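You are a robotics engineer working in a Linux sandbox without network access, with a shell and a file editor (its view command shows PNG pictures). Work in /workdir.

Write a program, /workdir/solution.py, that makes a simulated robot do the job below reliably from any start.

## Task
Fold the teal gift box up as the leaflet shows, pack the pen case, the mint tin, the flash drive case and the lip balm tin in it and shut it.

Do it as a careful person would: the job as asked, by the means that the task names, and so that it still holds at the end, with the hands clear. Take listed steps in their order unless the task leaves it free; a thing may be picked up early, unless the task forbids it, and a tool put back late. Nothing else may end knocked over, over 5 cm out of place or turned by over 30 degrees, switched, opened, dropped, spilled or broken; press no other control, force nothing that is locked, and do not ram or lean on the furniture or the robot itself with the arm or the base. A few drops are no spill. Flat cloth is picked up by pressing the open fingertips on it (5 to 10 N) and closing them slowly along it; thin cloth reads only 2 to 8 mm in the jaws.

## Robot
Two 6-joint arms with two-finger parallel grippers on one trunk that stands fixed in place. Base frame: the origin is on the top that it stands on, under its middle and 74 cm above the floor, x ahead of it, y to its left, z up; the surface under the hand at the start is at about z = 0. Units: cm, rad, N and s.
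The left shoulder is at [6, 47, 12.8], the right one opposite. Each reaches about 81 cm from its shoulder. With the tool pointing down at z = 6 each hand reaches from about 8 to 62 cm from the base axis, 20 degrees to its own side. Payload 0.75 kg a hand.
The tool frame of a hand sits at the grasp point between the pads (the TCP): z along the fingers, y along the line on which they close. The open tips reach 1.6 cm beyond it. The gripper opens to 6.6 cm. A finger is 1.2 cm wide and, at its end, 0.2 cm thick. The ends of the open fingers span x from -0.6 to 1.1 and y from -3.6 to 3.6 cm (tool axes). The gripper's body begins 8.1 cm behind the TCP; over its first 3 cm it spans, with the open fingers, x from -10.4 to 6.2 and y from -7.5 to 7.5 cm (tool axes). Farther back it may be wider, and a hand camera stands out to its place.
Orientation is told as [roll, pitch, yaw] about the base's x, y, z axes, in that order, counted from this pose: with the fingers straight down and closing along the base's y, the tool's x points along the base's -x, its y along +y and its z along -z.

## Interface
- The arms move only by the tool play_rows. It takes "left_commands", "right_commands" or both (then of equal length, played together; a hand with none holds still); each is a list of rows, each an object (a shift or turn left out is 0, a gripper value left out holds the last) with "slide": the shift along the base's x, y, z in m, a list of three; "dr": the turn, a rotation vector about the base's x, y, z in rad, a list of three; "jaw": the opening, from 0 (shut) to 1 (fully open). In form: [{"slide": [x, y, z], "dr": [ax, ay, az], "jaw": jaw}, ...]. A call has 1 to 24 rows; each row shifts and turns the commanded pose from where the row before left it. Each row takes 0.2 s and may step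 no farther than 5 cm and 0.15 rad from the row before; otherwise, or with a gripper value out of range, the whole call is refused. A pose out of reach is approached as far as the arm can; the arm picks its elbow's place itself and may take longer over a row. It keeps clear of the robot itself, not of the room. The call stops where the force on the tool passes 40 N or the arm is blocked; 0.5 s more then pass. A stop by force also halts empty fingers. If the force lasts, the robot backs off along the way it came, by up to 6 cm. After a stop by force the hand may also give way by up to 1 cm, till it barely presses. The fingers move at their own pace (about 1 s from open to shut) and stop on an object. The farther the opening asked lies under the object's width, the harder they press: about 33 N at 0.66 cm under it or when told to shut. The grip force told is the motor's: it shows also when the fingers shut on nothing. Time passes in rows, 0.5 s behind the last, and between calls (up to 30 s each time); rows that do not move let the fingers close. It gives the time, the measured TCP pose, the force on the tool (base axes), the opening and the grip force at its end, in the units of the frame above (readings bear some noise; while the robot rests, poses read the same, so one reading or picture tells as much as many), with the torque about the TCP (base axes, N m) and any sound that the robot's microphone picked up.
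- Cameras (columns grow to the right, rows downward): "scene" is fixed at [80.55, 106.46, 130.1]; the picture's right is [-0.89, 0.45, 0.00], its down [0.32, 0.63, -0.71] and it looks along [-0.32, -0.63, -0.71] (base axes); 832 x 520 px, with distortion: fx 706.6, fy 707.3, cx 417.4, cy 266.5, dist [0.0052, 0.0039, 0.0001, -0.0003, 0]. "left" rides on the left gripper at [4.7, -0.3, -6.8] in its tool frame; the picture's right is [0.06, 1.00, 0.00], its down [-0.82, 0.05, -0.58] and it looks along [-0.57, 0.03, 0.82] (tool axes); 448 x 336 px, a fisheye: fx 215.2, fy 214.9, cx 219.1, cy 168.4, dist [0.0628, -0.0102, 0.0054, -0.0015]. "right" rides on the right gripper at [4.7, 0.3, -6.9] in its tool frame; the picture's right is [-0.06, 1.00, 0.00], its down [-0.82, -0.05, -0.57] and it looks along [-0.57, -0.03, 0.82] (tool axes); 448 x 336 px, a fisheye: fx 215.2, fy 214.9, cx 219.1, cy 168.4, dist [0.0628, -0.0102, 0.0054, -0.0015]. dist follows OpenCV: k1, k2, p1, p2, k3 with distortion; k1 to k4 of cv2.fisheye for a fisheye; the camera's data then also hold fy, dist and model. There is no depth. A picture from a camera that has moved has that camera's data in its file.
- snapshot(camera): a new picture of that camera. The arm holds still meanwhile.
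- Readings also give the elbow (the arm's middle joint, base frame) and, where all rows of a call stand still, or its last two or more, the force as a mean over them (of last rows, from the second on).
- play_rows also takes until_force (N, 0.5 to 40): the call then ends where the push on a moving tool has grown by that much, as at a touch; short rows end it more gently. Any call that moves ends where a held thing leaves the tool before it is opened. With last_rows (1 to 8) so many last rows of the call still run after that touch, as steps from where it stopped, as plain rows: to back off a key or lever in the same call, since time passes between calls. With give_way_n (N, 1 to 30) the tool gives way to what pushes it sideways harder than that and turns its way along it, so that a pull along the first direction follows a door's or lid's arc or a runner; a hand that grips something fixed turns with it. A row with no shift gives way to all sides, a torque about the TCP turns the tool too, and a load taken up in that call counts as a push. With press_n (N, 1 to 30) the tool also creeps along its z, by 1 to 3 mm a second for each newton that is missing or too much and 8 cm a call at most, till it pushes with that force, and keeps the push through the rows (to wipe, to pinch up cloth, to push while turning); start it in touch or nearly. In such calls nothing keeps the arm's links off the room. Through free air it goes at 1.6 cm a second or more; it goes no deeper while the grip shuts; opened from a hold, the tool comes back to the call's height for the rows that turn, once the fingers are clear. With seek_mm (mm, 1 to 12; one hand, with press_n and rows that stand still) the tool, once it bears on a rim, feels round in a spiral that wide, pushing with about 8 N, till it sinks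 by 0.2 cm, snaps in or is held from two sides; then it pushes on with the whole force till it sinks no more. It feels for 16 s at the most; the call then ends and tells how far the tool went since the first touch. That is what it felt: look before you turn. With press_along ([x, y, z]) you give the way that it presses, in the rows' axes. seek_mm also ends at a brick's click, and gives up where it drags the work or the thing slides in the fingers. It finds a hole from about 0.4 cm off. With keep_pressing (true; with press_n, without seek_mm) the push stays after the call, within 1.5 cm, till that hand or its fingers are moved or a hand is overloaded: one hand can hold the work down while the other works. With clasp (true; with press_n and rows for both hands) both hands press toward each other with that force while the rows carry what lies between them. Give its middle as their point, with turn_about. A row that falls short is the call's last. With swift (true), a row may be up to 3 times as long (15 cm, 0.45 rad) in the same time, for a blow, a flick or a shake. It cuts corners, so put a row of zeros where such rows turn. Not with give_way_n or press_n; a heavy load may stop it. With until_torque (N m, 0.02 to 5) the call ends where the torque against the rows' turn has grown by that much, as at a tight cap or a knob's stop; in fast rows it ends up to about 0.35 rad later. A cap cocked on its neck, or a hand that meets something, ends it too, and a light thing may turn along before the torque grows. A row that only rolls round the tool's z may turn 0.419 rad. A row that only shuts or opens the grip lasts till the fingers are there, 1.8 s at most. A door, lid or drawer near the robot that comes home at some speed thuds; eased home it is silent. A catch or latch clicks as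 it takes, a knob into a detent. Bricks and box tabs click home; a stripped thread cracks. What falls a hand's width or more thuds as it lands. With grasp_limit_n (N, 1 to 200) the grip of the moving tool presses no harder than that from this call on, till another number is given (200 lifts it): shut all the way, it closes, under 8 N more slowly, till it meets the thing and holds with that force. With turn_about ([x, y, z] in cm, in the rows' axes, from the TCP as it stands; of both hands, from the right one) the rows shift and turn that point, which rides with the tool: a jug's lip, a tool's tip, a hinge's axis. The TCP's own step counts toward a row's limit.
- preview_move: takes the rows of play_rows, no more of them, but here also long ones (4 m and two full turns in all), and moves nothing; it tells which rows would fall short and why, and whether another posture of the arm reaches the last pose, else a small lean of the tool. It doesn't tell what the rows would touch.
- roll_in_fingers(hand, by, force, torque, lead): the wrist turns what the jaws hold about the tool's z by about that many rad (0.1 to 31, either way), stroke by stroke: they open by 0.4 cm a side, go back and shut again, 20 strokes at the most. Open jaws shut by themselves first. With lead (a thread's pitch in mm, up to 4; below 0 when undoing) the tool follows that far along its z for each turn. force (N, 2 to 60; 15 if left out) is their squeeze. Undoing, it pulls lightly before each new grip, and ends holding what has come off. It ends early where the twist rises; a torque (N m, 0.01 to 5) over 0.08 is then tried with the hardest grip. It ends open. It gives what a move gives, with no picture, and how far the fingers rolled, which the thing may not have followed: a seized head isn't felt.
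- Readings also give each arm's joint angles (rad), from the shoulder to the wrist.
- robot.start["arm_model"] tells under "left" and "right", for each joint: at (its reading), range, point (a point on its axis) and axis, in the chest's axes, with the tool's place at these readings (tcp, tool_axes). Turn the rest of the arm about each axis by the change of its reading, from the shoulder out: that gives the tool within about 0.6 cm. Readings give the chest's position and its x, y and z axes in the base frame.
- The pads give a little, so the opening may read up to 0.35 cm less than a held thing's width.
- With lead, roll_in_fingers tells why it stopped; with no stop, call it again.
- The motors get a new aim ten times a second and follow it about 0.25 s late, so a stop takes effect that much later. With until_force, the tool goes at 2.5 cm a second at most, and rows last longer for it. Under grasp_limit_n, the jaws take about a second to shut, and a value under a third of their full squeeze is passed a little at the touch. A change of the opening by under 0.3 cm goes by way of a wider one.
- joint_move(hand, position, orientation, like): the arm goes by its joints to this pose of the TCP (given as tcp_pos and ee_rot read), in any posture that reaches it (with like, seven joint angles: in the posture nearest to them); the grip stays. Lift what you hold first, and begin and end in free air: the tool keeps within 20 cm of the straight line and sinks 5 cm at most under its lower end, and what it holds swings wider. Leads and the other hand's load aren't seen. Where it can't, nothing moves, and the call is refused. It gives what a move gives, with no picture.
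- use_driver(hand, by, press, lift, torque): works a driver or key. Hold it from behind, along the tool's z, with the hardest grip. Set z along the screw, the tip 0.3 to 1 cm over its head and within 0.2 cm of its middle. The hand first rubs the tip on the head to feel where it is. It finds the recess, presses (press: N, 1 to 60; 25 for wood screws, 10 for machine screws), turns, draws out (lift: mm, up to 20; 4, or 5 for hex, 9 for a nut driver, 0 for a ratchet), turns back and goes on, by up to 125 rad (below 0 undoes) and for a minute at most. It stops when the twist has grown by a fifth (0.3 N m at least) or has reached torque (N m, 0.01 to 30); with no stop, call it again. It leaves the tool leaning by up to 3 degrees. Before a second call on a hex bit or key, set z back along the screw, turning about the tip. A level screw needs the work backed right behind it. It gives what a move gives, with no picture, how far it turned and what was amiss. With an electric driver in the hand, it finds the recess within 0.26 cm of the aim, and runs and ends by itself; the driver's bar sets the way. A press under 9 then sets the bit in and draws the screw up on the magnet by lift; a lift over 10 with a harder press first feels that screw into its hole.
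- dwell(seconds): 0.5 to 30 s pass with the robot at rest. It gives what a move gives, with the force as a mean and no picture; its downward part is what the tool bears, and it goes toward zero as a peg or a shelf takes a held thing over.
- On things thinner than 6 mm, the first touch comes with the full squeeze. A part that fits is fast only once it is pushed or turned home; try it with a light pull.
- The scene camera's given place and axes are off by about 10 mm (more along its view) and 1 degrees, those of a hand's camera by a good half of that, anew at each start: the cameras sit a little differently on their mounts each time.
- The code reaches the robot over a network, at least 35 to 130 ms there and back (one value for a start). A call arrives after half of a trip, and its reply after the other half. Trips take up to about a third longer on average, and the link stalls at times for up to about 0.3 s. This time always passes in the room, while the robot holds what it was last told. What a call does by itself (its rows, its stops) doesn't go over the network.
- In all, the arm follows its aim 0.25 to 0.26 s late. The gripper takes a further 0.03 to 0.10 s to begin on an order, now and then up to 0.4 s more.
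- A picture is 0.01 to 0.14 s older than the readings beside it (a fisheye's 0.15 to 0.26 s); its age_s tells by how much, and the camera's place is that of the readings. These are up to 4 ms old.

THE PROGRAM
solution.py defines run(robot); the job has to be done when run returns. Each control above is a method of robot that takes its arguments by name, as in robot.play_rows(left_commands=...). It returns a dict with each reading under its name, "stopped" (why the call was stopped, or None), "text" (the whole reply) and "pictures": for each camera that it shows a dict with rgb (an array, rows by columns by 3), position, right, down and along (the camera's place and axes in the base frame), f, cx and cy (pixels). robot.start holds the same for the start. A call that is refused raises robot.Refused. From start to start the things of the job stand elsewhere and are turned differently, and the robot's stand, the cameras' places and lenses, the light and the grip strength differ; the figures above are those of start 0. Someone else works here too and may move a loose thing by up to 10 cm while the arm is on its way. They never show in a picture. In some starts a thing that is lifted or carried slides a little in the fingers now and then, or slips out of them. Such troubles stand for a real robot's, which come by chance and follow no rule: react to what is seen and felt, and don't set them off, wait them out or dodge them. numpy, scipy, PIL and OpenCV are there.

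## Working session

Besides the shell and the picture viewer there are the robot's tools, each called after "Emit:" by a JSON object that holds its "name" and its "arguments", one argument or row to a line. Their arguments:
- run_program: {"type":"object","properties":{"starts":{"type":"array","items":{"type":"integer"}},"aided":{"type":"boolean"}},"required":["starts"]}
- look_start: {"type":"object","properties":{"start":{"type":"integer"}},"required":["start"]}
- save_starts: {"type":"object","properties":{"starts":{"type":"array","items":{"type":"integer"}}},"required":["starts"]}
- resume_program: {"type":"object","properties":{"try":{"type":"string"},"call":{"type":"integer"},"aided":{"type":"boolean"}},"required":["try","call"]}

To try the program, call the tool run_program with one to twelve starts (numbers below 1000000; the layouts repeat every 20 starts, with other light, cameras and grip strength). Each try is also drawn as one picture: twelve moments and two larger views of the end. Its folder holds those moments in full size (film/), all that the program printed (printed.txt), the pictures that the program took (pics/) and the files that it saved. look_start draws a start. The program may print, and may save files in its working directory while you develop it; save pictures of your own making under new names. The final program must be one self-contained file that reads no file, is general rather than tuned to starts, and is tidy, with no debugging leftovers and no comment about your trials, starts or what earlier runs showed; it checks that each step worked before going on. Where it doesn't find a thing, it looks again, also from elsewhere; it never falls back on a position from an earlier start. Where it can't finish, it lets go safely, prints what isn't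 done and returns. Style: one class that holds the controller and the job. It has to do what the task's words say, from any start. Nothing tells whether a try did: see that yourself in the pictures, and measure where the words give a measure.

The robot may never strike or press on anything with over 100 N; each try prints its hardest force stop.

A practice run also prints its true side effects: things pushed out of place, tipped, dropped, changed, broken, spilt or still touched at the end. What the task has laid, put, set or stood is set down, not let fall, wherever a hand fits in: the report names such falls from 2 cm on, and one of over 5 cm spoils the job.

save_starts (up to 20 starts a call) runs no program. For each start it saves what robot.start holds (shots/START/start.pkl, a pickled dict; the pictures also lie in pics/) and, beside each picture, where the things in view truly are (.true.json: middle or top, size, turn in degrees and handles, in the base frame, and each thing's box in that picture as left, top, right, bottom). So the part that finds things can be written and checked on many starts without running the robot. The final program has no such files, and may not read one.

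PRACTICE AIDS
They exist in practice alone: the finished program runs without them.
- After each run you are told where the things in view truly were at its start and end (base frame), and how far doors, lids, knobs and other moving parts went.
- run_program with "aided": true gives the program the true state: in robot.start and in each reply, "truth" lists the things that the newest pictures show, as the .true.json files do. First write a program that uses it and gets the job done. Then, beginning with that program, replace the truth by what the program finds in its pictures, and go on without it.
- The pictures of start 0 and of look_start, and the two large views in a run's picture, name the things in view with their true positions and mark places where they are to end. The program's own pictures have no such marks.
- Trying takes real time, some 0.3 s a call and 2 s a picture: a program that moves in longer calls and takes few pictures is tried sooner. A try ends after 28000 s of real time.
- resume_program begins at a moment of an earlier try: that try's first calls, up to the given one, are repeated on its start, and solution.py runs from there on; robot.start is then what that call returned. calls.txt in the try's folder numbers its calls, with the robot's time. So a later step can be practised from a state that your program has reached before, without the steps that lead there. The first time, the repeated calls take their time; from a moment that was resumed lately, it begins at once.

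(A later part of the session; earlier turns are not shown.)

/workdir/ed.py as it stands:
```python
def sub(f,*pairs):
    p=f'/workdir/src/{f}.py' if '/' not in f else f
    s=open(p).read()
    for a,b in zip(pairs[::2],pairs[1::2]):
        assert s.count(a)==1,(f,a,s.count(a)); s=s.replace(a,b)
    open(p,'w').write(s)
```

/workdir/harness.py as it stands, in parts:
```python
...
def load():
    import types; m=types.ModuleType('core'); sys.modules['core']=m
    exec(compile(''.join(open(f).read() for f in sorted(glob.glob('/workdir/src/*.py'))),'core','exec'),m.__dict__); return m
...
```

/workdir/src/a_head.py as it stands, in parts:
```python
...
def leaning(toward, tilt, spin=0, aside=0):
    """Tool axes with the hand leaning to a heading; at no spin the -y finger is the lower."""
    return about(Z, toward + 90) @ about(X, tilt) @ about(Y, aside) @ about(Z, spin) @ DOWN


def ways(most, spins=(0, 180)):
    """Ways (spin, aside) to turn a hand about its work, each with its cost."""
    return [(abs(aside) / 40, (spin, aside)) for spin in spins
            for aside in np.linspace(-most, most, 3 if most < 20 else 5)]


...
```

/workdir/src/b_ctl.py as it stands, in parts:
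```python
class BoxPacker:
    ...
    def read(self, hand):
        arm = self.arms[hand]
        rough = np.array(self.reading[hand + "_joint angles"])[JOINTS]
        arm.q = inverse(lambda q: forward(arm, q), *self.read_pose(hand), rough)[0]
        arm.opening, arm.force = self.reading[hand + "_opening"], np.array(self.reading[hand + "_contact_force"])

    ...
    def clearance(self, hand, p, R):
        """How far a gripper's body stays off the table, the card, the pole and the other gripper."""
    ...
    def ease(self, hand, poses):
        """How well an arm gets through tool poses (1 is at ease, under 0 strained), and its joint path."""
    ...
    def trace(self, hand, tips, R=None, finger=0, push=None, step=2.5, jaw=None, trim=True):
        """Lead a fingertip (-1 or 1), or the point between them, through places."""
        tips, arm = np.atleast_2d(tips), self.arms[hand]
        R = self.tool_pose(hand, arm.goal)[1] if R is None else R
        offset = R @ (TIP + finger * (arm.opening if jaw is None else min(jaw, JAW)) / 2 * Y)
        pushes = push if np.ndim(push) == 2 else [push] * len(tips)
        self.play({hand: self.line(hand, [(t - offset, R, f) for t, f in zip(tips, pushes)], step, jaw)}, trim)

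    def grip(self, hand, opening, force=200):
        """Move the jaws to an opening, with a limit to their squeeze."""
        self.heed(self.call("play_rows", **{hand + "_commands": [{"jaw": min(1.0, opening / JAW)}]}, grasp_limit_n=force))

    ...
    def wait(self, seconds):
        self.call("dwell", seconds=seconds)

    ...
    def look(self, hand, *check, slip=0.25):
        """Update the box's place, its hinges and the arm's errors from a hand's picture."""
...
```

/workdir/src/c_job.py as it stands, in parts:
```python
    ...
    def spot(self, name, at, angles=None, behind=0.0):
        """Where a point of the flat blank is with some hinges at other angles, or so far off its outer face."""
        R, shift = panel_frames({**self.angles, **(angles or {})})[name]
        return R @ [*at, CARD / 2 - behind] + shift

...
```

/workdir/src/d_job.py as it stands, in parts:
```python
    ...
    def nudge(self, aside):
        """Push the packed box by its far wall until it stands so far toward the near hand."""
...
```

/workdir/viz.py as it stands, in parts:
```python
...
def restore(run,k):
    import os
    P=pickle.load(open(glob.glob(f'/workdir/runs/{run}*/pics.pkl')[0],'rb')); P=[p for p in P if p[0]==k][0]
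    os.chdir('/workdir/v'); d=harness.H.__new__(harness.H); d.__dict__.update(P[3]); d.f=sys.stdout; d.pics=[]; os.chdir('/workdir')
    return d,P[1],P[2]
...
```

```bash
cd /workdir; for d in runs/079* runs/082_start40 runs/082_start47; do echo "## $d"; awk '/===== roll/{p=1} /===== wing_near/{p=0} p' $d/log.txt | grep -E "pinched|press|choose .* \(90|click|wait|look l|TROUBLE" | grep -v "wait $" | grep -v "press_tabs l e.*\] $" | cut -c1-130 | tail -22; done
```

```text
## runs/079_start22
318 look l  0.93/517 d [-0.13 -0.01 -0.03]  
342 pinched [ 0. -0. -0.] [-8. -4.  4.] 0.82 
344 choose 0.6 (90, 40, 0, np.float64(0.0))
347 look l  0.92/489 d [ 0.48  0.08 -0.06] front=89~2(91) 
349 press_tabs  inner=123 top=54 box[28.9, -16.4, 0.2, 90.0, 0]
350 press_tabs l e[ 0.1 -0.  -0.1] F[ 2  0 13] inner=121 top=57
351 wait inner=119 top=60 s+=89 s-=91
351 press 10 0.95 [ 0.1 -0.  -0.1] [ 2.  1. 14.] 0.0 
352 press_tabs l e[ 0.  -0.  -0.2] F[ 6 -3 20] inner=114 top=65
353 wait inner=106 top=74
353 press 16 0.94 [-0.  -0.1 -0.2] [ 6. -4. 18.] 0.0 
356   TXT ['heard: click, click']
356 wait inner=101 top=80 box[28.7, -16.3, 0.2, 90.0, 0]
356 press 21 0.95 [-0.1  0.  -0.3] [ 11. -12.  21.] 0.0 
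357 press_tabs l e[-0.3  0.2 -0.5] F[-1  2 -4] front=90
## runs/079_start25
325 look l  0.92/526 d [-0.    0.15 -0.01]  
348 pinched [ 0.  0. -0.] [-7.  0.  0.] 0.84 
350 choose 0.6 (90, 40, 0, np.float64(0.0))
351 press_tabs  s+=90
353 look l  0.94/423 d [ 0.33  0.02 -0.04] front=94~2(91) 
355 press_tabs  top=50 inner=124 box[29.8, -16.2, 0.2, 90.0, 0]
356 press_tabs  top=52 inner=123
357 wait top=57 inner=121
357 press 10 0.99 [-0.2  0.  -0.1] [ 4. -3. 14.] 0.0 
358 press_tabs l e[-0.2  0.  -0.1] F[ 7 -3 19] top=58
359 wait top=66 inner=114
359 press 16 0.89 [-0.3  0.  -0.2] [ 5. -5. 19.] 0.0 
362 wait top=77 inner=103
362 press 21 0.94 [-0.4  0.  -0.3] [ 3. -1. 18.] 0.0 
363   TXT ['heard: click, click']
363 press_tabs l e[-0.4  0.1 -0.3] F[ 5 -3 24] top=80 inner=101
364 press 26 0.94 [-0.4  0.1 -0.3] [ 4. -0. 25.] 0.0 
365 press_tabs l e[-0.2  0.1 -0.5] F[ 2 -1 -4] front=90 box[29.6, -16.1, 0.2, 90.0, 0]
## runs/079_start33
324 look l  0.93/509 d [-0.01  0.05  0.02]  
346 pinched [ 0.  0. -0.] [-12.  -8.   6.] 0.84 
348 choose 0.6 (90, 40, 0, np.float64(0.0))
351 look l  0.96/489 d [ 0.17 -0.37 -0.07] front=88~2(91) 
353 press_tabs  top=51 inner=123 box[29.5, -15.8, 0.2, 90.0, 0]
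354 press_tabs  top=53 inner=122
355 wait top=57 inner=121
355 press 10 1.02 [-0.1  0.1 -0.1] [ 0.  2. 10.] 0.01 
356 press_tabs l e[-0.1  0.1 -0.1] F[ 2 -2 15] top=58
357 wait top=64 inner=115
357 press 16 0.96 [-0.2  0.1 -0.2] [ 4. -4. 17.] 0.01 
358 press_tabs l e[-0.2  0.1 -0.2] F[ 6 -6 21] top=65
359 wait s+=89 top=67 inner=113
359 press 21 0.95 [-0.2  0.1 -0.2] [ 5. -5. 21.] 0.01 
361 wait top=70 inner=110
361 press 26 0.95 [-0.2  0.1 -0.2] [ 7. -5. 24.] 0.01 
363 wait top=71 inner=109 box[29.3, -15.7, 0.2, 90.0, 0]
363 press 30 0.96 [-0.2  0.1 -0.3] [ 5. -2. 28.] 0.01 
365 wait top=76 inner=105
365 press 34 0.99 [-0.4  0.1 -0.3] [ 7. -3. 23.] 0.01 
366   TXT ['heard: click, click']
366 press_tabs  front=90 top=82 inner=99
## runs/079_start50
304 look l  0.93/495 d [ 0.02 -0.27  0.01]  
327 pinched [ 0.1  0.  -0.1] [-3. -1.  1.] 0.84 
329 choose 0.59 (90, 40, 0, np.float64(0.0))
332 look l  0.97/522 d [ 0.34  0.01 -0.07] front=89~2(91) 
334 press_tabs  top=52 inner=123 box[32.3, -16.1, 0.2, 88.0, 0]
337 wait top=62 inner=114 box[32.2, -16.0, 0.2, 87.0, 0]
337 press 10 1.32 [-0.2 -0.1 -0.1] [ 5. -3. 14.] 0.0 
338 press_tabs l e[-0.3 -0.1 -0.1] F[ 10 -13  18] top=64
339 wait top=76 inner=104
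339 press 16 0.91 [-0.4 -0.  -0.2] [ 7. -8. 17.] 0.0 
340   TXT ['heard: click, click']
340 press_tabs l e[-0.4 -0.  -0.3] F[ 6 -3 20] top=80 inner=100 box[32.1, -16.0, 0.2, 88.0, 0]
341 press 21 1.02 [-0.5 -0.  -0.3] [ 5. -2. 20.] 0.0 
342 press_tabs  fe+=90 top=77 inner=102
343 press_tabs  top=76 inner=103
## runs/082_start40
339 look l  0.93/511 d [-0.17 -0.43  0.01]  
362 pinched [-0.  0. -0.] [-10.  -7.   4.] 4.01 
362 TROUBLE the inner wall did not fold down behind the front wall
379 look l  0.93/290 d [ 0.11  0.19 -0.19] front=45~5(50) top=14~10(2) inner=96~10(77) 
405 look l  0.82/491 d [0.1  0.09 0.01] front=53~4(50) top=16~10(2) inner=95~10(77) ['inner']
431 pinched [ 0.1  0.  -0. ] [-6. -4. -0.] 0.85 
433 choose 0.44 (90, 40, 0, np.float64(0.0))
436 look l  0.94/411 d [ 0.29 -0.13  0.01] front=89~2(91) 
438 press_tabs  top=52 inner=123 box[34.0, -16.0, 0.2, 90.0, 0]
439 press_tabs l e[-0.  -0.1 -0.1] F[ 8 -8 13] top=55 inner=122
440 wait top=60 inner=118 box[33.8, -15.9, 0.2, 89.0, 0]
440 press 10 1.01 [-0.1 -0.1 -0.1] [ 5. -6. 13.] 0.0 
443 wait top=70 inner=110
443 press 16 0.97 [-0.3 -0.  -0.2] [ 7. -7. 14.] 0.0 
444   TXT ['heard: click, click']
444 press_tabs l e[-0.4  0.  -0.3] F[ 4 -2 18] top=80 inner=100
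445 press 21 0.97 [-0.4  0.1 -0.3] [ 3. -3. 17.] 0.0 
446 press_tabs  front=90 fe-=90
## runs/082_start47
319 look l  0.94/516 d [-0.    0.1  -0.01]  
343 pinched [-0.  0. -0.] [-9. -2.  0.] 0.81 
345 choose 0.6 (90, 40, 0, np.float64(0.0))
346 press_tabs  inner=121 top=59 box[29.5, -15.9, 0.3, 90.0, 0]
348 look l  0.92/506 d [ 0.27 -0.03 -0.07] front=89~2(91) 
350 press_tabs  inner=122 top=53 box[29.7, -16.1, 0.2, 91.0, 0]
352 wait inner=120 top=56
352 press 10 1.01 [-0.2 -0.  -0.1] [ 3. -1. 12.] 0.01 
354 wait inner=116 top=63
354 press 16 1.01 [-0.2 -0.  -0.1] [ 3. -2. 17.] 0.01 
355 press_tabs l e[-0.2 -0.  -0.2] F[ 6 -7 18] inner=112 top=66
356   TXT ['heard: click, click']
356 wait inner=101 top=79
356 press 21 0.97 [-0.3  0.  -0.3] [ 5. -4. 20.] 0.01 
357 press_tabs  front=90
```

```bash
cd /workdir; awk '/===== roll/{p=1} /===== wing_near/{p=0} p' runs/082_start40/log.txt | grep -v "wait $" | cut -c1-170 | head -50; echo; awk '/===== lip/{p=1} /===== shut/{p=0} p' runs/082_start29/log.txt | grep -v "wait $" | cut -c1-170 | head -60
```

```text
331 ===== roll 646.4
339 look l  0.93/511 d [-0.17 -0.43  0.01]  
345 touch left -0.01 [-1.4  3.1  4.9]
346 roll l e[-0.1  0.2 -0. ] F[ 1 -5 17] front=22
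347 choose -0.05 (180, np.float64(-30.0))
349 tuck_inner  box[33.9, -15.7, 0.2, 90.0, 0]
351 look r  0.93/534 d [ 0.25 -0.09  0.05]  
352 tuck_inner r e[ 0.3 -0.2 -0.2] F[13  3 -4] front=90
352 up [ 0.3 -0.2 -0.2] [13.  3. -4.] 6.59 
353 roll  fe+=92 fe-=92 box[33.7, -15.8, 0.1, 89.0, 0]
354 roll r e[-0.  -0.4 -0.4] F[10  2  1] top=3 inner=93
355 roll r e[-0.1 -0.5 -0.5] F[11  5 -2] fe+=91 top=6 inner=116 fe-=91
356   TXT ['stopped in row 2 (right hand): the held thing left the tool; the commanded pose is now the measured one']
356 go on 1 {'left': array([-0.5,  0.4,  4.3]), 'right': array([-3.9, -2.1, -0.1])}
357 play l e[-0.5  0.1 -0.1] F[  2 -13  24] r e[-0.4 -0.  -0.5] F[ 8  4 -1] fe+=88 front=77 top=2 inner=106 box[33.5, -15.9, 0.2, 88.0, 0]
357 roll r e[-0.4 -0.  -0.5] F[ 8  4 -1] 
358 roll  front=73 top=3 inner=114
359 roll r e[-0.6  0.  -0.2] F[-12  -7   9] s+=90 top=5 inner=117
360 roll r e[-0.7  0.1  0.2] F[-13  -9  16] fe-=89 box[33.5, -15.9, 0.1, 89.0, 0]
362 pinched [-0.  0. -0.] [-10.  -7.   4.] 4.01 
362 TROUBLE the inner wall did not fold down behind the front wall
364 attempt   s+=88 front=50 top=2 inner=77 box[32.8, -16.1, 0.2, 86.0, 0]
365 attempt   inner=78 box[31.1, -17.5, 0.2, 79.0, 0]
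368 withdraw  box[30.9, -17.5, 0.2, 79.0, 0]
377 look r  0.85/574 d [-2.02  3.18  0.04] front=52~6(50) top=14~10(2) inner=96~10(77) ['fe-']
379 look l  0.93/290 d [ 0.11  0.19 -0.19] front=45~5(50) top=14~10(2) inner=96~10(77) 
384 look r  0.71/151 d [-0.07 -0.1   0.08] front=58~5(50) top=25~10(2) inner=96~10(77) ['inner']
385 choose 0.7 (0, np.float64(-15.0))
388 look r BAD 0.53/55 d [-0.15  0.06 -0.01] top=21~10(2) inner=92~10(77) ['front', 'top', 'base', 'inner']
388 look r BAD 0.14/-77 d [-1.64  0.09 -0.02] front=61~5(50) top=25~10(2) inner=96~10(77) ['base', 'fe-', 's-', 'top', 'front', 'inner']
390 clasp side- [-0. -0. -0.] [-2.  1.  6.] 0.19 inner=77
391 make_room  box[33.9, -16.1, 0.2, 90.0, 0]
396 look r  0.92/188 d [0.15 0.07 0.01] front=60~4(50) top=27~10(2) inner=96~10(77) 
405 look l  0.82/491 d [0.1  0.09 0.01] front=53~4(50) top=16~10(2) inner=95~10(77) ['inner']
412 touch left -0.04 [-0.9  6.7  5.3]
413 roll l e[-0.1  0.1 -0. ] F[ 4 -8 20] 
414 choose 0.25 (180, np.float64(-30.0))
418 look r  0.96/192 d [0.1  0.1  0.02] front=50~3(49) top=6~7(2) inner=73~7(77) 
419 tuck_inner r e[ 0.4 -0.  -0. ] F[10  3 -3] front=87
419 up [ 0.4 -0.  -0. ] [10.  3. -3.] 6.63 
420 roll  fe+=92 front=91 fe-=92 box[33.7, -16.1, 0.1, 89.0, 0]
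421 roll r e[-0.1 -0.3 -0.4] F[9 2 0] top=4 inner=96 fe-=91
422 roll r e[-0.1 -0.4 -0.5] F[6 3 1] fe+=91 front=86 top=5 inner=120
423 roll  fe+=90 front=89 top=6 inner=132
424   TXT ['stopped in row 2 (right hand): the held thing left the tool; the commanded pose is now the measured one']
424 go on 1 {'left': array([-0.3,  1.6,  3.5]), 'right': array([-0.6, -1.2, -0.3])}
425   TXT ['stopped in row 2 (right hand): the held thing left the tool; the commanded pose is now the measured one']
425 go on 0 {'left': array([ 2.3, -1.5,  4.5]), 'right': array([-4.5, -0.9,  0.3])}
426   TXT ['stopped in row 2 (right hand): the held thing left the tool; the commanded pose is now the measured one']
426 go on 0 {'left': array([-0.3, -0.2,  1.1]), 'right': array([-0.4, -1.8, -0.1])}

828 ===== lip 1473.7
833 see lip  0.39 [-15.8  23.7   0. ] err [ -0.3  -0.4 -14.4] off 
834 choose 1.0 (np.float64(0.0), 24, -90, 0)
837 see lip  0.63 [-15.9  24.    0. ] err [ -0.4  -0.1 -14.4] off 
845 feel l e[-0.  -0.2  0.4] F[ 1 -2 12] 
845 TROUBLE a finger came down on the lip balm tin
859 look r  0.92/406 d [ 0.52  1.19 -0.03]  
861 look l  0.92/431 d [-0.19  0.35 -0.09]  
866 see lip  0.37 [-14.9  29.9   0. ] err [ -0.5  -0.1 -15.4] off 
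867 choose 1.0 (np.float64(0.0), 24, -90, 0)
870 see lip  0.63 [-14.9  30.1   0. ] err [ -0.5   0.1 -15.4] off 
885 grip 0.66 0.53 [ 0.2  0.  -0.1] [ 2. -3. -1.] 4.86 
890 look l  1.00/170 d [ 0.11  0.01 -0.03]  
890 see lip  0.69 [1.5 5.2 0. ] err [-0.5 -0.  74.4] off [-0.  0.]
898 put -0.01 [ 0.  -0.2  0.2] [ 1. -1.  5.] 4.86 
900 set_down  back=39 box[30.8, -7.4, 0.2, 88.0, 0]
904 look l  1.00/180 d [-0.26 -0.06 -0.  ]  
904 see lip  0.67 [1.3 4.9 0. ] err [-0.3  0.  74.7] off [-0.1 -0.3]
```

```bash
cd /workdir; cat off.py viz.py | head -80; cat runs/082_start43/calls.txt | sed -n 926,936p | cut -c1-200; ls runs/082_start43 | head -20; ls runs/082_start43/film
```

```text
import sys,pickle,glob,numpy as np
import harness
from core import *
class R_: start=None
def load(run,step):
    import os; os.chdir('/workdir/v'); d=harness.H(R_(),(run,step)); os.chdir('/workdir'); return d
from off import *
def restore(run,k):
    import os
    P=pickle.load(open(glob.glob(f'/workdir/runs/{run}*/pics.pkl')[0],'rb')); P=[p for p in P if p[0]==k][0]
    os.chdir('/workdir/v'); d=harness.H.__new__(harness.H); d.__dict__.update(P[3]); d.f=sys.stdout; d.pics=[]; os.chdir('/workdir')
    return d,P[1],P[2]
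def draw(cam,angles,sc=2):
    im=cv2.resize(cam['rgb'][:,:,::-1],None,fx=sc,fy=sc,interpolation=cv2.INTER_CUBIC)
    px=visible_edges(cam,angles)[1]
    for p in px: cv2.circle(im,tuple(((p+.5)*sc).astype(int)),1,(0,0,255),-1)
    return im
926 1594.0 s play_rows
927 1594.2 s preview_move
928 1599.4 s play_rows
929 1604.8 s play_rows
930 1607.0 s play_rows
931 1607.1 s preview_move
932 1609.4 s play_rows
933 1615.2 s play_rows
934 1616.6 s play_rows
935 1618.6 s play_rows
936 1619.4 s play_rows
calls.txt
film
film.png
log.txt
p005s.png
p008r.png
p010l.png
p013r.png
p015l.png
p021r.png
p034r.png
p047r.png
p059r.png
p075r.png
p088r.png
p092r.png
p1000l.png
p1007s.png
p100r.png
p104r.png
00_0s.png
01_51s.png
02_110s.png
03_191s.png
04_308s.png
05_486s.png
06_694s.png
07_903s.png
08_1120s.png
09_1382s.png
10_1627s.png
11_1739s.png
```

```bash
cd /workdir; cat > v/blk.py <<'E'
import sys; sys.path.insert(0,'/workdir')
from viz import *
for run,call in (('082_start43',924),('082_start43',955),('082_start47',None),('082_start29',None),('082_start40',None)):
    if call is None:
        P=pickle.load(open(glob.glob(f'/workdir/runs/{run}*/pics.pkl')[0],'rb'))
        L=open(f'/workdir/runs/{run}/log.txt').read().split('===== shut')[1].split('\n')
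        k=[i for i,l in enumerate(L) if ' rim ' in l][0]
        call=int([l for l in L[:k] if ' look l' in l][-1].split()[0]); print([l for l in L if 'choose' in l])
    d,h,cam=restore(run,call)
    print(run,call,d.state[:3],{k:round(d.angles[k]) for k in('back','lid')})
    self=d; v=1.5
    def behind(back, lid):
        if back + lid < 90:
            return self.spot("lid", (-25.2, v), {"back": back, "lid": lid}) - (0.2, 0, 2.8)
        return self.spot("lid", (-22.4, v), {"back": back, "lid": lid}, 0.2)
    def pose(tip, tilt, way):
        R = leaning(0, tilt, *way)
        return tip - R @ (TIP + JAW / 2 * Y), R
    bent = min(self.angles["lid"], 52)
    tips = [behind(back, self.angles["lid"]) for back in np.linspace(self.angles["back"], 90, 7)]
    tips = [tips[0] - 1.5 * X, *tips, *(behind(90, lid) for lid in np.linspace(bent, 52, 6))]
    for c,way in ways(12,[0]):
        poses=[pose(t,0,way) for t in tips[::3]]
        e,path=d.ease('right',poses)
        print(' ',way,round(e,2),'clr',[round(d.clearance('right',*p),1) for p in poses],'q2',[round(q[2],2) for q in path],'q4',[round(q[4],2) for q in path], 'lim',[round(min((q-d.arms['right'].limits[:,0]).min(),(d.arms['right'].limits[:,1]-q).min()),2) for q in path])
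E
python3 v/blk.py
```

```text
082_start43 924 [ 29.97 -14.58  -1.51] {'back': 38, 'lid': 0}
  (0, np.float64(-12.0)) -0.75 clr [np.float64(-0.4), np.float64(5.7), np.float64(4.8), np.float64(1.9), np.float64(-0.1)] q2 [np.float64(2.12), np.float64(2.01), np.float64(1.83), np.float64(1.73), np.float64(1.66)] q4 [np.float64(0.93), np.float64(1.06), np.float64(1.19), np.float64(1.22), np.float64(1.19)] lim [np.float64(0.98), np.float64(1.1), np.float64(1.01), np.float64(0.98), np.float64(1.01)]
  (0, np.float64(0.0)) -0.88 clr [np.float64(0.1), np.float64(6.2), np.float64(3.0), np.float64(0.2), np.float64(-0.6)] q2 [np.float64(1.95), np.float64(1.84), np.float64(1.66), np.float64(1.56), np.float64(1.49)] q4 [np.float64(1.17), np.float64(1.3), np.float64(1.42), np.float64(1.44), np.float64(1.41)] lim [np.float64(1.03), np.float64(0.9), np.float64(0.78), np.float64(0.76), np.float64(0.79)]
  (0, np.float64(12.0)) -1.15 clr [np.float64(0.6), np.float64(5.3), np.float64(0.2), np.float64(-0.7), np.float64(-1.0)] q2 [np.float64(1.78), np.float64(1.67), np.float64(1.49), np.float64(1.39), np.float64(1.31)] q4 [np.float64(1.41), np.float64(1.53), np.float64(1.64), np.float64(1.66), np.float64(1.63)] lim [np.float64(0.79), np.float64(0.67), np.float64(0.56), np.float64(0.54), np.float64(0.57)]
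082_start43 955 [ 30.9  -14.57  -4.52] {'back': 47, 'lid': 25}
  (0, np.float64(-12.0)) -0.65 clr [np.float64(0.5), np.float64(4.0), np.float64(2.0), np.float64(1.1), np.float64(-0.3)] q2 [np.float64(1.93), np.float64(1.82), np.float64(1.7), np.float64(1.66), np.float64(1.63)] q4 [np.float64(1.11), np.float64(1.17), np.float64(1.22), np.float64(1.21), np.float64(1.18)] lim [np.float64(1.09), np.float64(1.03), np.float64(0.98), np.float64(0.99), np.float64(1.02)]
  (0, np.float64(0.0)) -1.09 clr [np.float64(1.1), np.float64(3.1), np.float64(-0.0), np.float64(-0.8), np.float64(-0.9)] q2 [np.float64(1.76), np.float64(1.64), np.float64(1.52), np.float64(1.48), np.float64(1.46)] q4 [np.float64(1.35), np.float64(1.41), np.float64(1.44), np.float64(1.44), np.float64(1.4)] lim [np.float64(0.85), np.float64(0.79), np.float64(0.76), np.float64(0.76), np.float64(0.8)]
  (0, np.float64(12.0)) -1.45 clr [np.float64(1.5), np.float64(0.5), np.float64(-1.3), np.float64(-0.9), np.float64(-1.5)] q2 [np.float64(1.58), np.float64(1.47), np.float64(1.34), np.float64(1.29), np.float64(1.27)] q4 [np.float64(1.58), np.float64(1.64), np.float64(1.67), np.float64(1.67), np.float64(1.63)] lim [np.float64(0.62), np.float64(0.56), np.float64(0.52), np.float64(0.53), np.float64(0.56)]
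['830 choose 1.0 (90, 48, -90)', '836 choose -0.2 (0, np.float64(0.0))', '840 choose 1.0 (150, 38, -90)']
082_start47 833 [ 30.61 -14.59  -4.09] {'back': 39, 'lid': 0}
  (0, np.float64(-12.0)) -0.4 clr [np.float64(0.3), np.float64(5.6), np.float64(5.1), np.float64(2.2), np.float64(0.1)] q2 [np.float64(2.07), np.float64(1.96), np.float64(1.79), np.float64(1.7), np.float64(1.63)] q4 [np.float64(0.95), np.float64(1.08), np.float64(1.2), np.float64(1.23), np.float64(1.2)] lim [np.float64(1.04), np.float64(1.12), np.float64(1.0), np.float64(0.97), np.float64(1.0)]
  (0, np.float64(0.0)) -0.73 clr [np.float64(0.4), np.float64(6.1), np.float64(3.2), np.float64(0.4), np.float64(-0.4)] q2 [np.float64(1.89), np.float64(1.78), np.float64(1.62), np.float64(1.52), np.float64(1.45)] q4 [np.float64(1.2), np.float64(1.32), np.float64(1.44), np.float64(1.46), np.float64(1.43)] lim [np.float64(1.0), np.float64(0.88), np.float64(0.76), np.float64(0.74), np.float64(0.77)]
  (0, np.float64(12.0)) -1.05 clr [np.float64(0.7), np.float64(5.5), np.float64(0.5), np.float64(-0.5), np.float64(-0.9)] q2 [np.float64(1.72), np.float64(1.61), np.float64(1.44), np.float64(1.34), np.float64(1.26)] q4 [np.float64(1.44), np.float64(1.56), np.float64(1.67), np.float64(1.69), np.float64(1.66)] lim [np.float64(0.76), np.float64(0.64), np.float64(0.53), np.float64(0.51), np.float64(0.54)]
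['912 choose 0.93 (90, 48, -90)', '918 choose -0.2 (0, np.float64(0.0))', '922 choose 1.0 (150, 38, -90)']
082_start29 915 [ 30.19 -14.56  -2.32] {'back': 39, 'lid': 1}
  (0, np.float64(-12.0)) -0.6 clr [np.float64(0.3), np.float64(5.6), np.float64(4.7), np.float64(1.8), np.float64(-0.2)] q2 [np.float64(2.09), np.float64(1.97), np.float64(1.8), np.float64(1.71), np.float64(1.64)] q4 [np.float64(0.89), np.float64(1.02), np.float64(1.15), np.float64(1.18), np.float64(1.15)] lim [np.float64(1.02), np.float64(1.13), np.float64(1.05), np.float64(1.02), np.float64(1.05)]
  (0, np.float64(0.0)) -0.94 clr [np.float64(0.4), np.float64(6.2), np.float64(2.8), np.float64(0.1), np.float64(-0.7)] q2 [np.float64(1.91), np.float64(1.8), np.float64(1.63), np.float64(1.54), np.float64(1.46)] q4 [np.float64(1.14), np.float64(1.26), np.float64(1.38), np.float64(1.4), np.float64(1.37)] lim [np.float64(1.06), np.float64(0.94), np.float64(0.82), np.float64(0.8), np.float64(0.83)]
  (0, np.float64(12.0)) -1.14 clr [np.float64(0.7), np.float64(5.3), np.float64(0.1), np.float64(-0.6), np.float64(-1.0)] q2 [np.float64(1.74), np.float64(1.63), np.float64(1.45), np.float64(1.36), np.float64(1.28)] q4 [np.float64(1.38), np.float64(1.5), np.float64(1.61), np.float64(1.63), np.float64(1.6)] lim [np.float64(0.82), np.float64(0.7), np.float64(0.59), np.float64(0.57), np.float64(0.6)]
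['879 choose 0.98 (90, 48, -90)', '885 choose -0.33 (0, np.float64(0.0))', '889 choose 1.0 (150, 38, -90)']
082_start40 882 [ 30.26 -14.64  -2.41] {'back': 39, 'lid': 0}
  (0, np.float64(-12.0)) -0.54 clr [np.float64(-0.0), np.float64(5.6), np.float64(4.8), np.float64(1.9), np.float64(-0.1)] q2 [np.float64(2.1), np.float64(1.98), np.float64(1.81), np.float64(1.72), np.float64(1.65)] q4 [np.float64(0.9), np.float64(1.04), np.float64(1.16), np.float64(1.19), np.float64(1.16)] lim [np.float64(1.01), np.float64(1.12), np.float64(1.04), np.float64(1.01), np.float64(1.04)]
  (0, np.float64(0.0)) -0.88 clr [np.float64(0.2), np.float64(6.2), np.float64(3.0), np.float64(0.2), np.float64(-0.6)] q2 [np.float64(1.92), np.float64(1.81), np.float64(1.64), np.float64(1.55), np.float64(1.47)] q4 [np.float64(1.15), np.float64(1.28), np.float64(1.39), np.float64(1.41), np.float64(1.38)] lim [np.float64(1.05), np.float64(0.92), np.float64(0.81), np.float64(0.78), np.float64(0.82)]
  (0, np.float64(12.0)) -1.1 clr [np.float64(0.6), np.float64(5.4), np.float64(0.2), np.float64(-0.6), np.float64(-0.9)] q2 [np.float64(1.75), np.float64(1.64), np.float64(1.47), np.float64(1.37), np.float64(1.29)] q4 [np.float64(1.39), np.float64(1.51), np.float64(1.62), np.float64(1.64), np.float64(1.61)] lim [np.float64(0.81), np.float64(0.69), np.float64(0.58), np.float64(0.56), np.float64(0.59)]
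```

```bash
cd /workdir; python3 - <<'E'
from ed import sub
sub('d_job','''        for gap in (0.93, 1.05, 0.85):
''','''        for gap in (0.93, 0.85):
''','''                    self.wait(3)
                    self.rec(far, 'press', force, self.arms[near].opening)
''','''                    self.wait(3)
                    self.rec(far, 'press', force, self.arms[near].opening)
                    for opening in (gap + 0.5, gap) if force > 20 and self.clicks == clicks else ():
                        self.grip(near, opening, 12)  # the tabs sweep across their slots
                        self.rec(far, 'dither', self.arms[near].opening)
''','''        far, R = self.far, leaning(90, 24, -90)
        way = aside''','''        far, R, u = self.far, leaning(90, 24, -90), -2.5
        way = aside''','''(0, 11.5, 9), R, JAW)
            self.look(far, slip=1.5)
            self.trace(far, [(0, 11.5, 3), (0, 10.3 - way, 3)], R, step=1)''','''(u, 11.5, 9), R, JAW)
            self.look(far, slip=1.5)
            self.trace(far, [(u, 11.5, 3), (u, 10.3 - way, 3)], R, step=1)''',
'''[(0, 11.5, 4), (0, 11.5, 9)], R)''','''[(u, 11.5, 4), (u, 11.5, 9)], R)''',
'self.nudge(14.5)','self.nudge(15)',
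'ways(12, [0]), lambda way: [pose(tip, 0, way)','ways(12, [0])[:2], lambda way: [pose(tip, 0, way)')
E
./H ",frm=('082_start29','roll'),upto='wing_near'"
```

```text
def run(robot): harness.go(robot,frm=('082_start29','roll'),upto='wing_near')
```

Emit:
{"name": "resume_program", "arguments": {
  "try": "082_start29",
  "call": 293,
  "aided": true
}}

```text
start 29: the program ran to its end; ended at 720 s after 82 calls; force stops 0; side effects: none; picture: runs/083_start29/film.png
truly, at the start (base frame, cm): teal gift box middle [20.0, -17.0, 0.2], turned 90.0 degrees; pen case middle [12.1, 31.6, 1.4], turned 13.0 degrees; teal gift box inside top [19.8, -17.0, 0.3], turned 90.0 degrees; mint tin middle [9.6, 23.3, 1.3], turned 13.0 degrees; flash drive case middle [18.0, 25.2, 1.4], turned 13.0 degrees; lip balm tin middle [15.4, 16.8, 1.4], turned 13.0 degrees; teal gift box right front ear middle [29.7, -5.0, 0.2], turned to -0.0 degrees (shut 90.0, open 0.0); teal gift box right side middle [20.0, -5.0, 0.2], turned to 0.0 degrees (shut 90.0, open 0.0); teal gift box front wall middle [29.5, -17.0, 0.2], turned to -0.0 degrees (shut 90.0, open 0.0); teal gift box wall top middle [32.2, -17.0, 0.2], turned to -0.0 degrees (shut 90.0, open 0.0); teal gift box inner wall middle [34.8, -17.0, 0.2], turned to 0.0 degrees (shut 90.0, open 0.0); teal gift box right back ear middle [10.5, -5.0, 0.2], turned to 0.0 degrees (shut 90.0, open 0.0); teal gift box back wall middle [10.4, -17.0, 0.2], turned to -0.0 degrees (shut 90.0, open 0.0); teal gift box left front ear middle [29.7, -29.0, 0.2], turned to -0.0 degrees (shut 90.0, open 0.0); teal gift box left side middle [20.0, -29.0, 0.2], turned to 0.0 degrees (shut 90.0, open 0.0); teal gift box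 right lid wing middle [1.2, -6.0, 0.2], turned to 0.0 degrees (shut 90.0, open 0.0)
truly, at the end (base frame, cm): teal gift box middle [29.5, -16.1, 0.2], turned 91.0 degrees; pen case middle [12.1, 31.6, 1.4], turned 13.0 degrees; teal gift box inside top [29.4, -16.1, 0.3], turned 91.0 degrees; mint tin middle [9.6, 23.3, 1.3], turned 13.0 degrees; flash drive case middle [18.0, 25.2, 1.4], turned 13.0 degrees; lip balm tin middle [15.4, 16.8, 1.4], turned 13.0 degrees; teal gift box wall top middle [36.4, -16.0, 4.9], turned to 85.1 degrees (shut 90.0, open 0.0); teal gift box inner wall middle [36.0, -16.0, 2.6], turned to 94.0 degrees (shut 90.0, open 0.0); teal gift box front wall middle [36.7, -16.0, 2.5], turned to 89.4 degrees (shut 90.0, open 0.0); teal gift box right side middle [29.5, -6.4, 2.5], turned to 90.4 degrees (shut 90.0, open 0.0); teal gift box left side middle [29.6, -25.6, 2.5], turned to 91.5 degrees (shut 90.0, open 0.0); teal gift box right back ear middle [22.7, -9.1, 2.5], turned to 89.9 degrees (shut 90.0, open 0.0); teal gift box left back ear middle [22.7, -23.1, 2.4], turned to 87.4 degrees (shut 90.0, open 0.0); teal gift box back wall middle [20.0, -16.1, 0.2], turned to -0.0 degrees (shut 90.0, open 0.0); teal gift box lid middle [11.0, -16.2, 0.2], turned to 0.0 degrees (shut 90.0, open 0.0); teal gift box right lid wing middle [10.6, -5.3, 0.2], turned to 0.2 degrees (shut 90.0, open 0.0)
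truly, parts that move: teal gift box right front ear turns from 90 (shut) to 0 (open) degrees: -0 at the start, -41.8 to 157 on the way, 89.6 at the end; teal gift box right side turns from 90 (shut) to 0 (open) degrees: 0 at the start, 0 to 152.1 on the way, 90.4 at the end; teal gift box front wall turns from 90 (shut) to 0 (open) degrees: -0 at the start, -0.3 to 90.7 on the way, 89.4 at the end; teal gift box wall top turns from 90 (shut) to 0 (open) degrees: -0 at the start, -0.7 to 86.3 on the way, 85.1 at the end; teal gift box inner wall turns from 90 (shut) to 0 (open) degrees: 0 at the start, 0 to 140.1 on the way, 94 at the end; teal gift box right back ear turns from 90 (shut) to 0 (open) degrees: 0 at the start, -42.3 to 155.6 on the way, 89.9 at the end; teal gift box back wall turns from 90 (shut) to 0 (open) degrees: -0 at the start, -0.7 to 0.1 on the way, -0 at the end; teal gift box left front ear turns from 90 (shut) to 0 (open) degrees: -0 at the start, -55.2 to 156.1 on the way, 89.6 at the end
```

```bash
cd /workdir; awk '/pinched/{p=1} p' runs/083_start29/log.txt | grep -v "wait $" | cut -c1-150
```

```text
343 pinched [ 0.  0. -0.] [-10.  -5.   5.] 0.79 
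344 roll  top=58 inner=121 box[29.5, -15.9, 0.2, 89.0, 1]
345 choose 0.6 (90, 40, 0, np.float64(0.0))
348 look l  0.94/481 d [ 0.22 -0.1  -0.16]  
350 press_tabs  top=53 inner=123 box[29.8, -16.2, 0.2, 90.0, 0]
351   TXT ['stopped in row 1 (right hand): the held thing left the tool; the commanded pose is now the measured one']
351 go on 0 {'left': array([0. , 1.4, 2.4]), 'right': array([-1.2, -0.5,  0.6])}
352 play  top=56 inner=122
353 wait top=59 inner=120 box[29.7, -16.1, 0.2, 89.0, 0]
353 press 10 0.85 [-0.2  0.1 -0.1] [ 3. -3. 11.] 0.0 
354 press_tabs l e[-0.2  0.1 -0.1] F[ 6 -4 16] top=61 inner=116 box[29.7, -16.2, 0.2, 90.0, 0]
355 wait top=66 inner=111 box[29.6, -16.1, 0.2, 89.0, 0]
355 press 16 1.26 [-0.3  0.1 -0.1] [ 6. -4. 17.] 0.0 
356 press_tabs l e[-0.3  0.1 -0.2] F[ 8 -8 21] top=67 inner=110
357 wait top=69 inner=108
357 press 21 1.27 [-0.3  0.1 -0.2] [ 6. -6. 19.] 0.0 
358 dither 1.43 [-0.3  0.1 -0.2] [ 7. -5. 20.] 0.0 inner=106
359 dither 0.88 [-0.3  0.1 -0.2] [ 4. -2. 21.] 0.0 inner=110 box[29.6, -16.1, 0.2, 90.0, 0]
360   TXT ['stopped in row 1 (right hand): the held thing left the tool; the commanded pose is now the measured one']
360 go on 0 {'left': array([-1.7,  3.5,  3.1]), 'right': array([ 0.2, -1. ,  1.5])}
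361 play l e[-0.3  0.1 -0.2] F[ 5 -3 21] 
361 press_tabs l e[-0.3  0.1 -0.2] F[ 5 -3 21] 
362 wait top=70
362 press 26 0.91 [-0.3  0.1 -0.2] [ 4. -3. 23.] 0.0 
363 dither 1.47 [-0.3  0.1 -0.2] [ 6. -4. 23.] 0.0 inner=108
364 dither 1.06 [-0.3  0.2 -0.2] [ 6. -3. 24.] 0.0 
365 press_tabs l e[-0.3  0.2 -0.2] F[ 7 -2 28] top=72 inner=107
366 press 30 1.07 [-0.3  0.2 -0.2] [ 4. -1. 26.] 0.0 
367 dither 1.44 [-0.3  0.2 -0.2] [ 5. -0. 26.] 0.0 
368 dither 1.08 [-0.4  0.2 -0.2] [ 5. -2. 26.] 0.0 
369 press_tabs l e[-0.4  0.2 -0.2] F[ 9 -7 29] 
370   TXT ['heard: click, click']
370 wait top=86 inner=94
370 press 34 1.06 [-0.5  0.2 -0.4] [ 7. -5. 30.] 0.0 
371 press_tabs  front=89 top=85 box[29.5, -16.0, 0.2, 91.0, 0]
374 ===== wing_near 719.6
375 final {'fe+': 90, 's+': 90, 'front': 89, 'top': 85, 'inner': 94, 'be+': 90, 'back': 0, 'fe-': 90, 's-': 92, 'w+': 0, 'be-': 87, 'w-': 0, 'lid': 0}
```

```bash
cd /workdir; python3 - <<'E'
from ed import sub
sub('d_job','''                    for opening in (gap + 0.5, gap) if force > 20 and self.clicks == clicks else ():
                        self.grip(near, opening, 12)  # the tabs sweep across their slots
                        self.rec(far, 'dither', self.arms[near].opening)
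''','','''            for force in (10, 16, 21, 26, 30, 34):
                if self.clicks == clicks and np.linalg.norm(self.arms[far].force) < 31:
''','''            for force in (10, 16, 21, 26, 30, 34, 37):
                if (self.clicks == clicks or force < 28) and np.linalg.norm(self.arms[far].force) < 32:
''')
E
./H ""; ls shots/17 pics | head -30
```

```text
def run(robot): harness.go(robot)
pics:

shots/17:
pics
start.pkl
```

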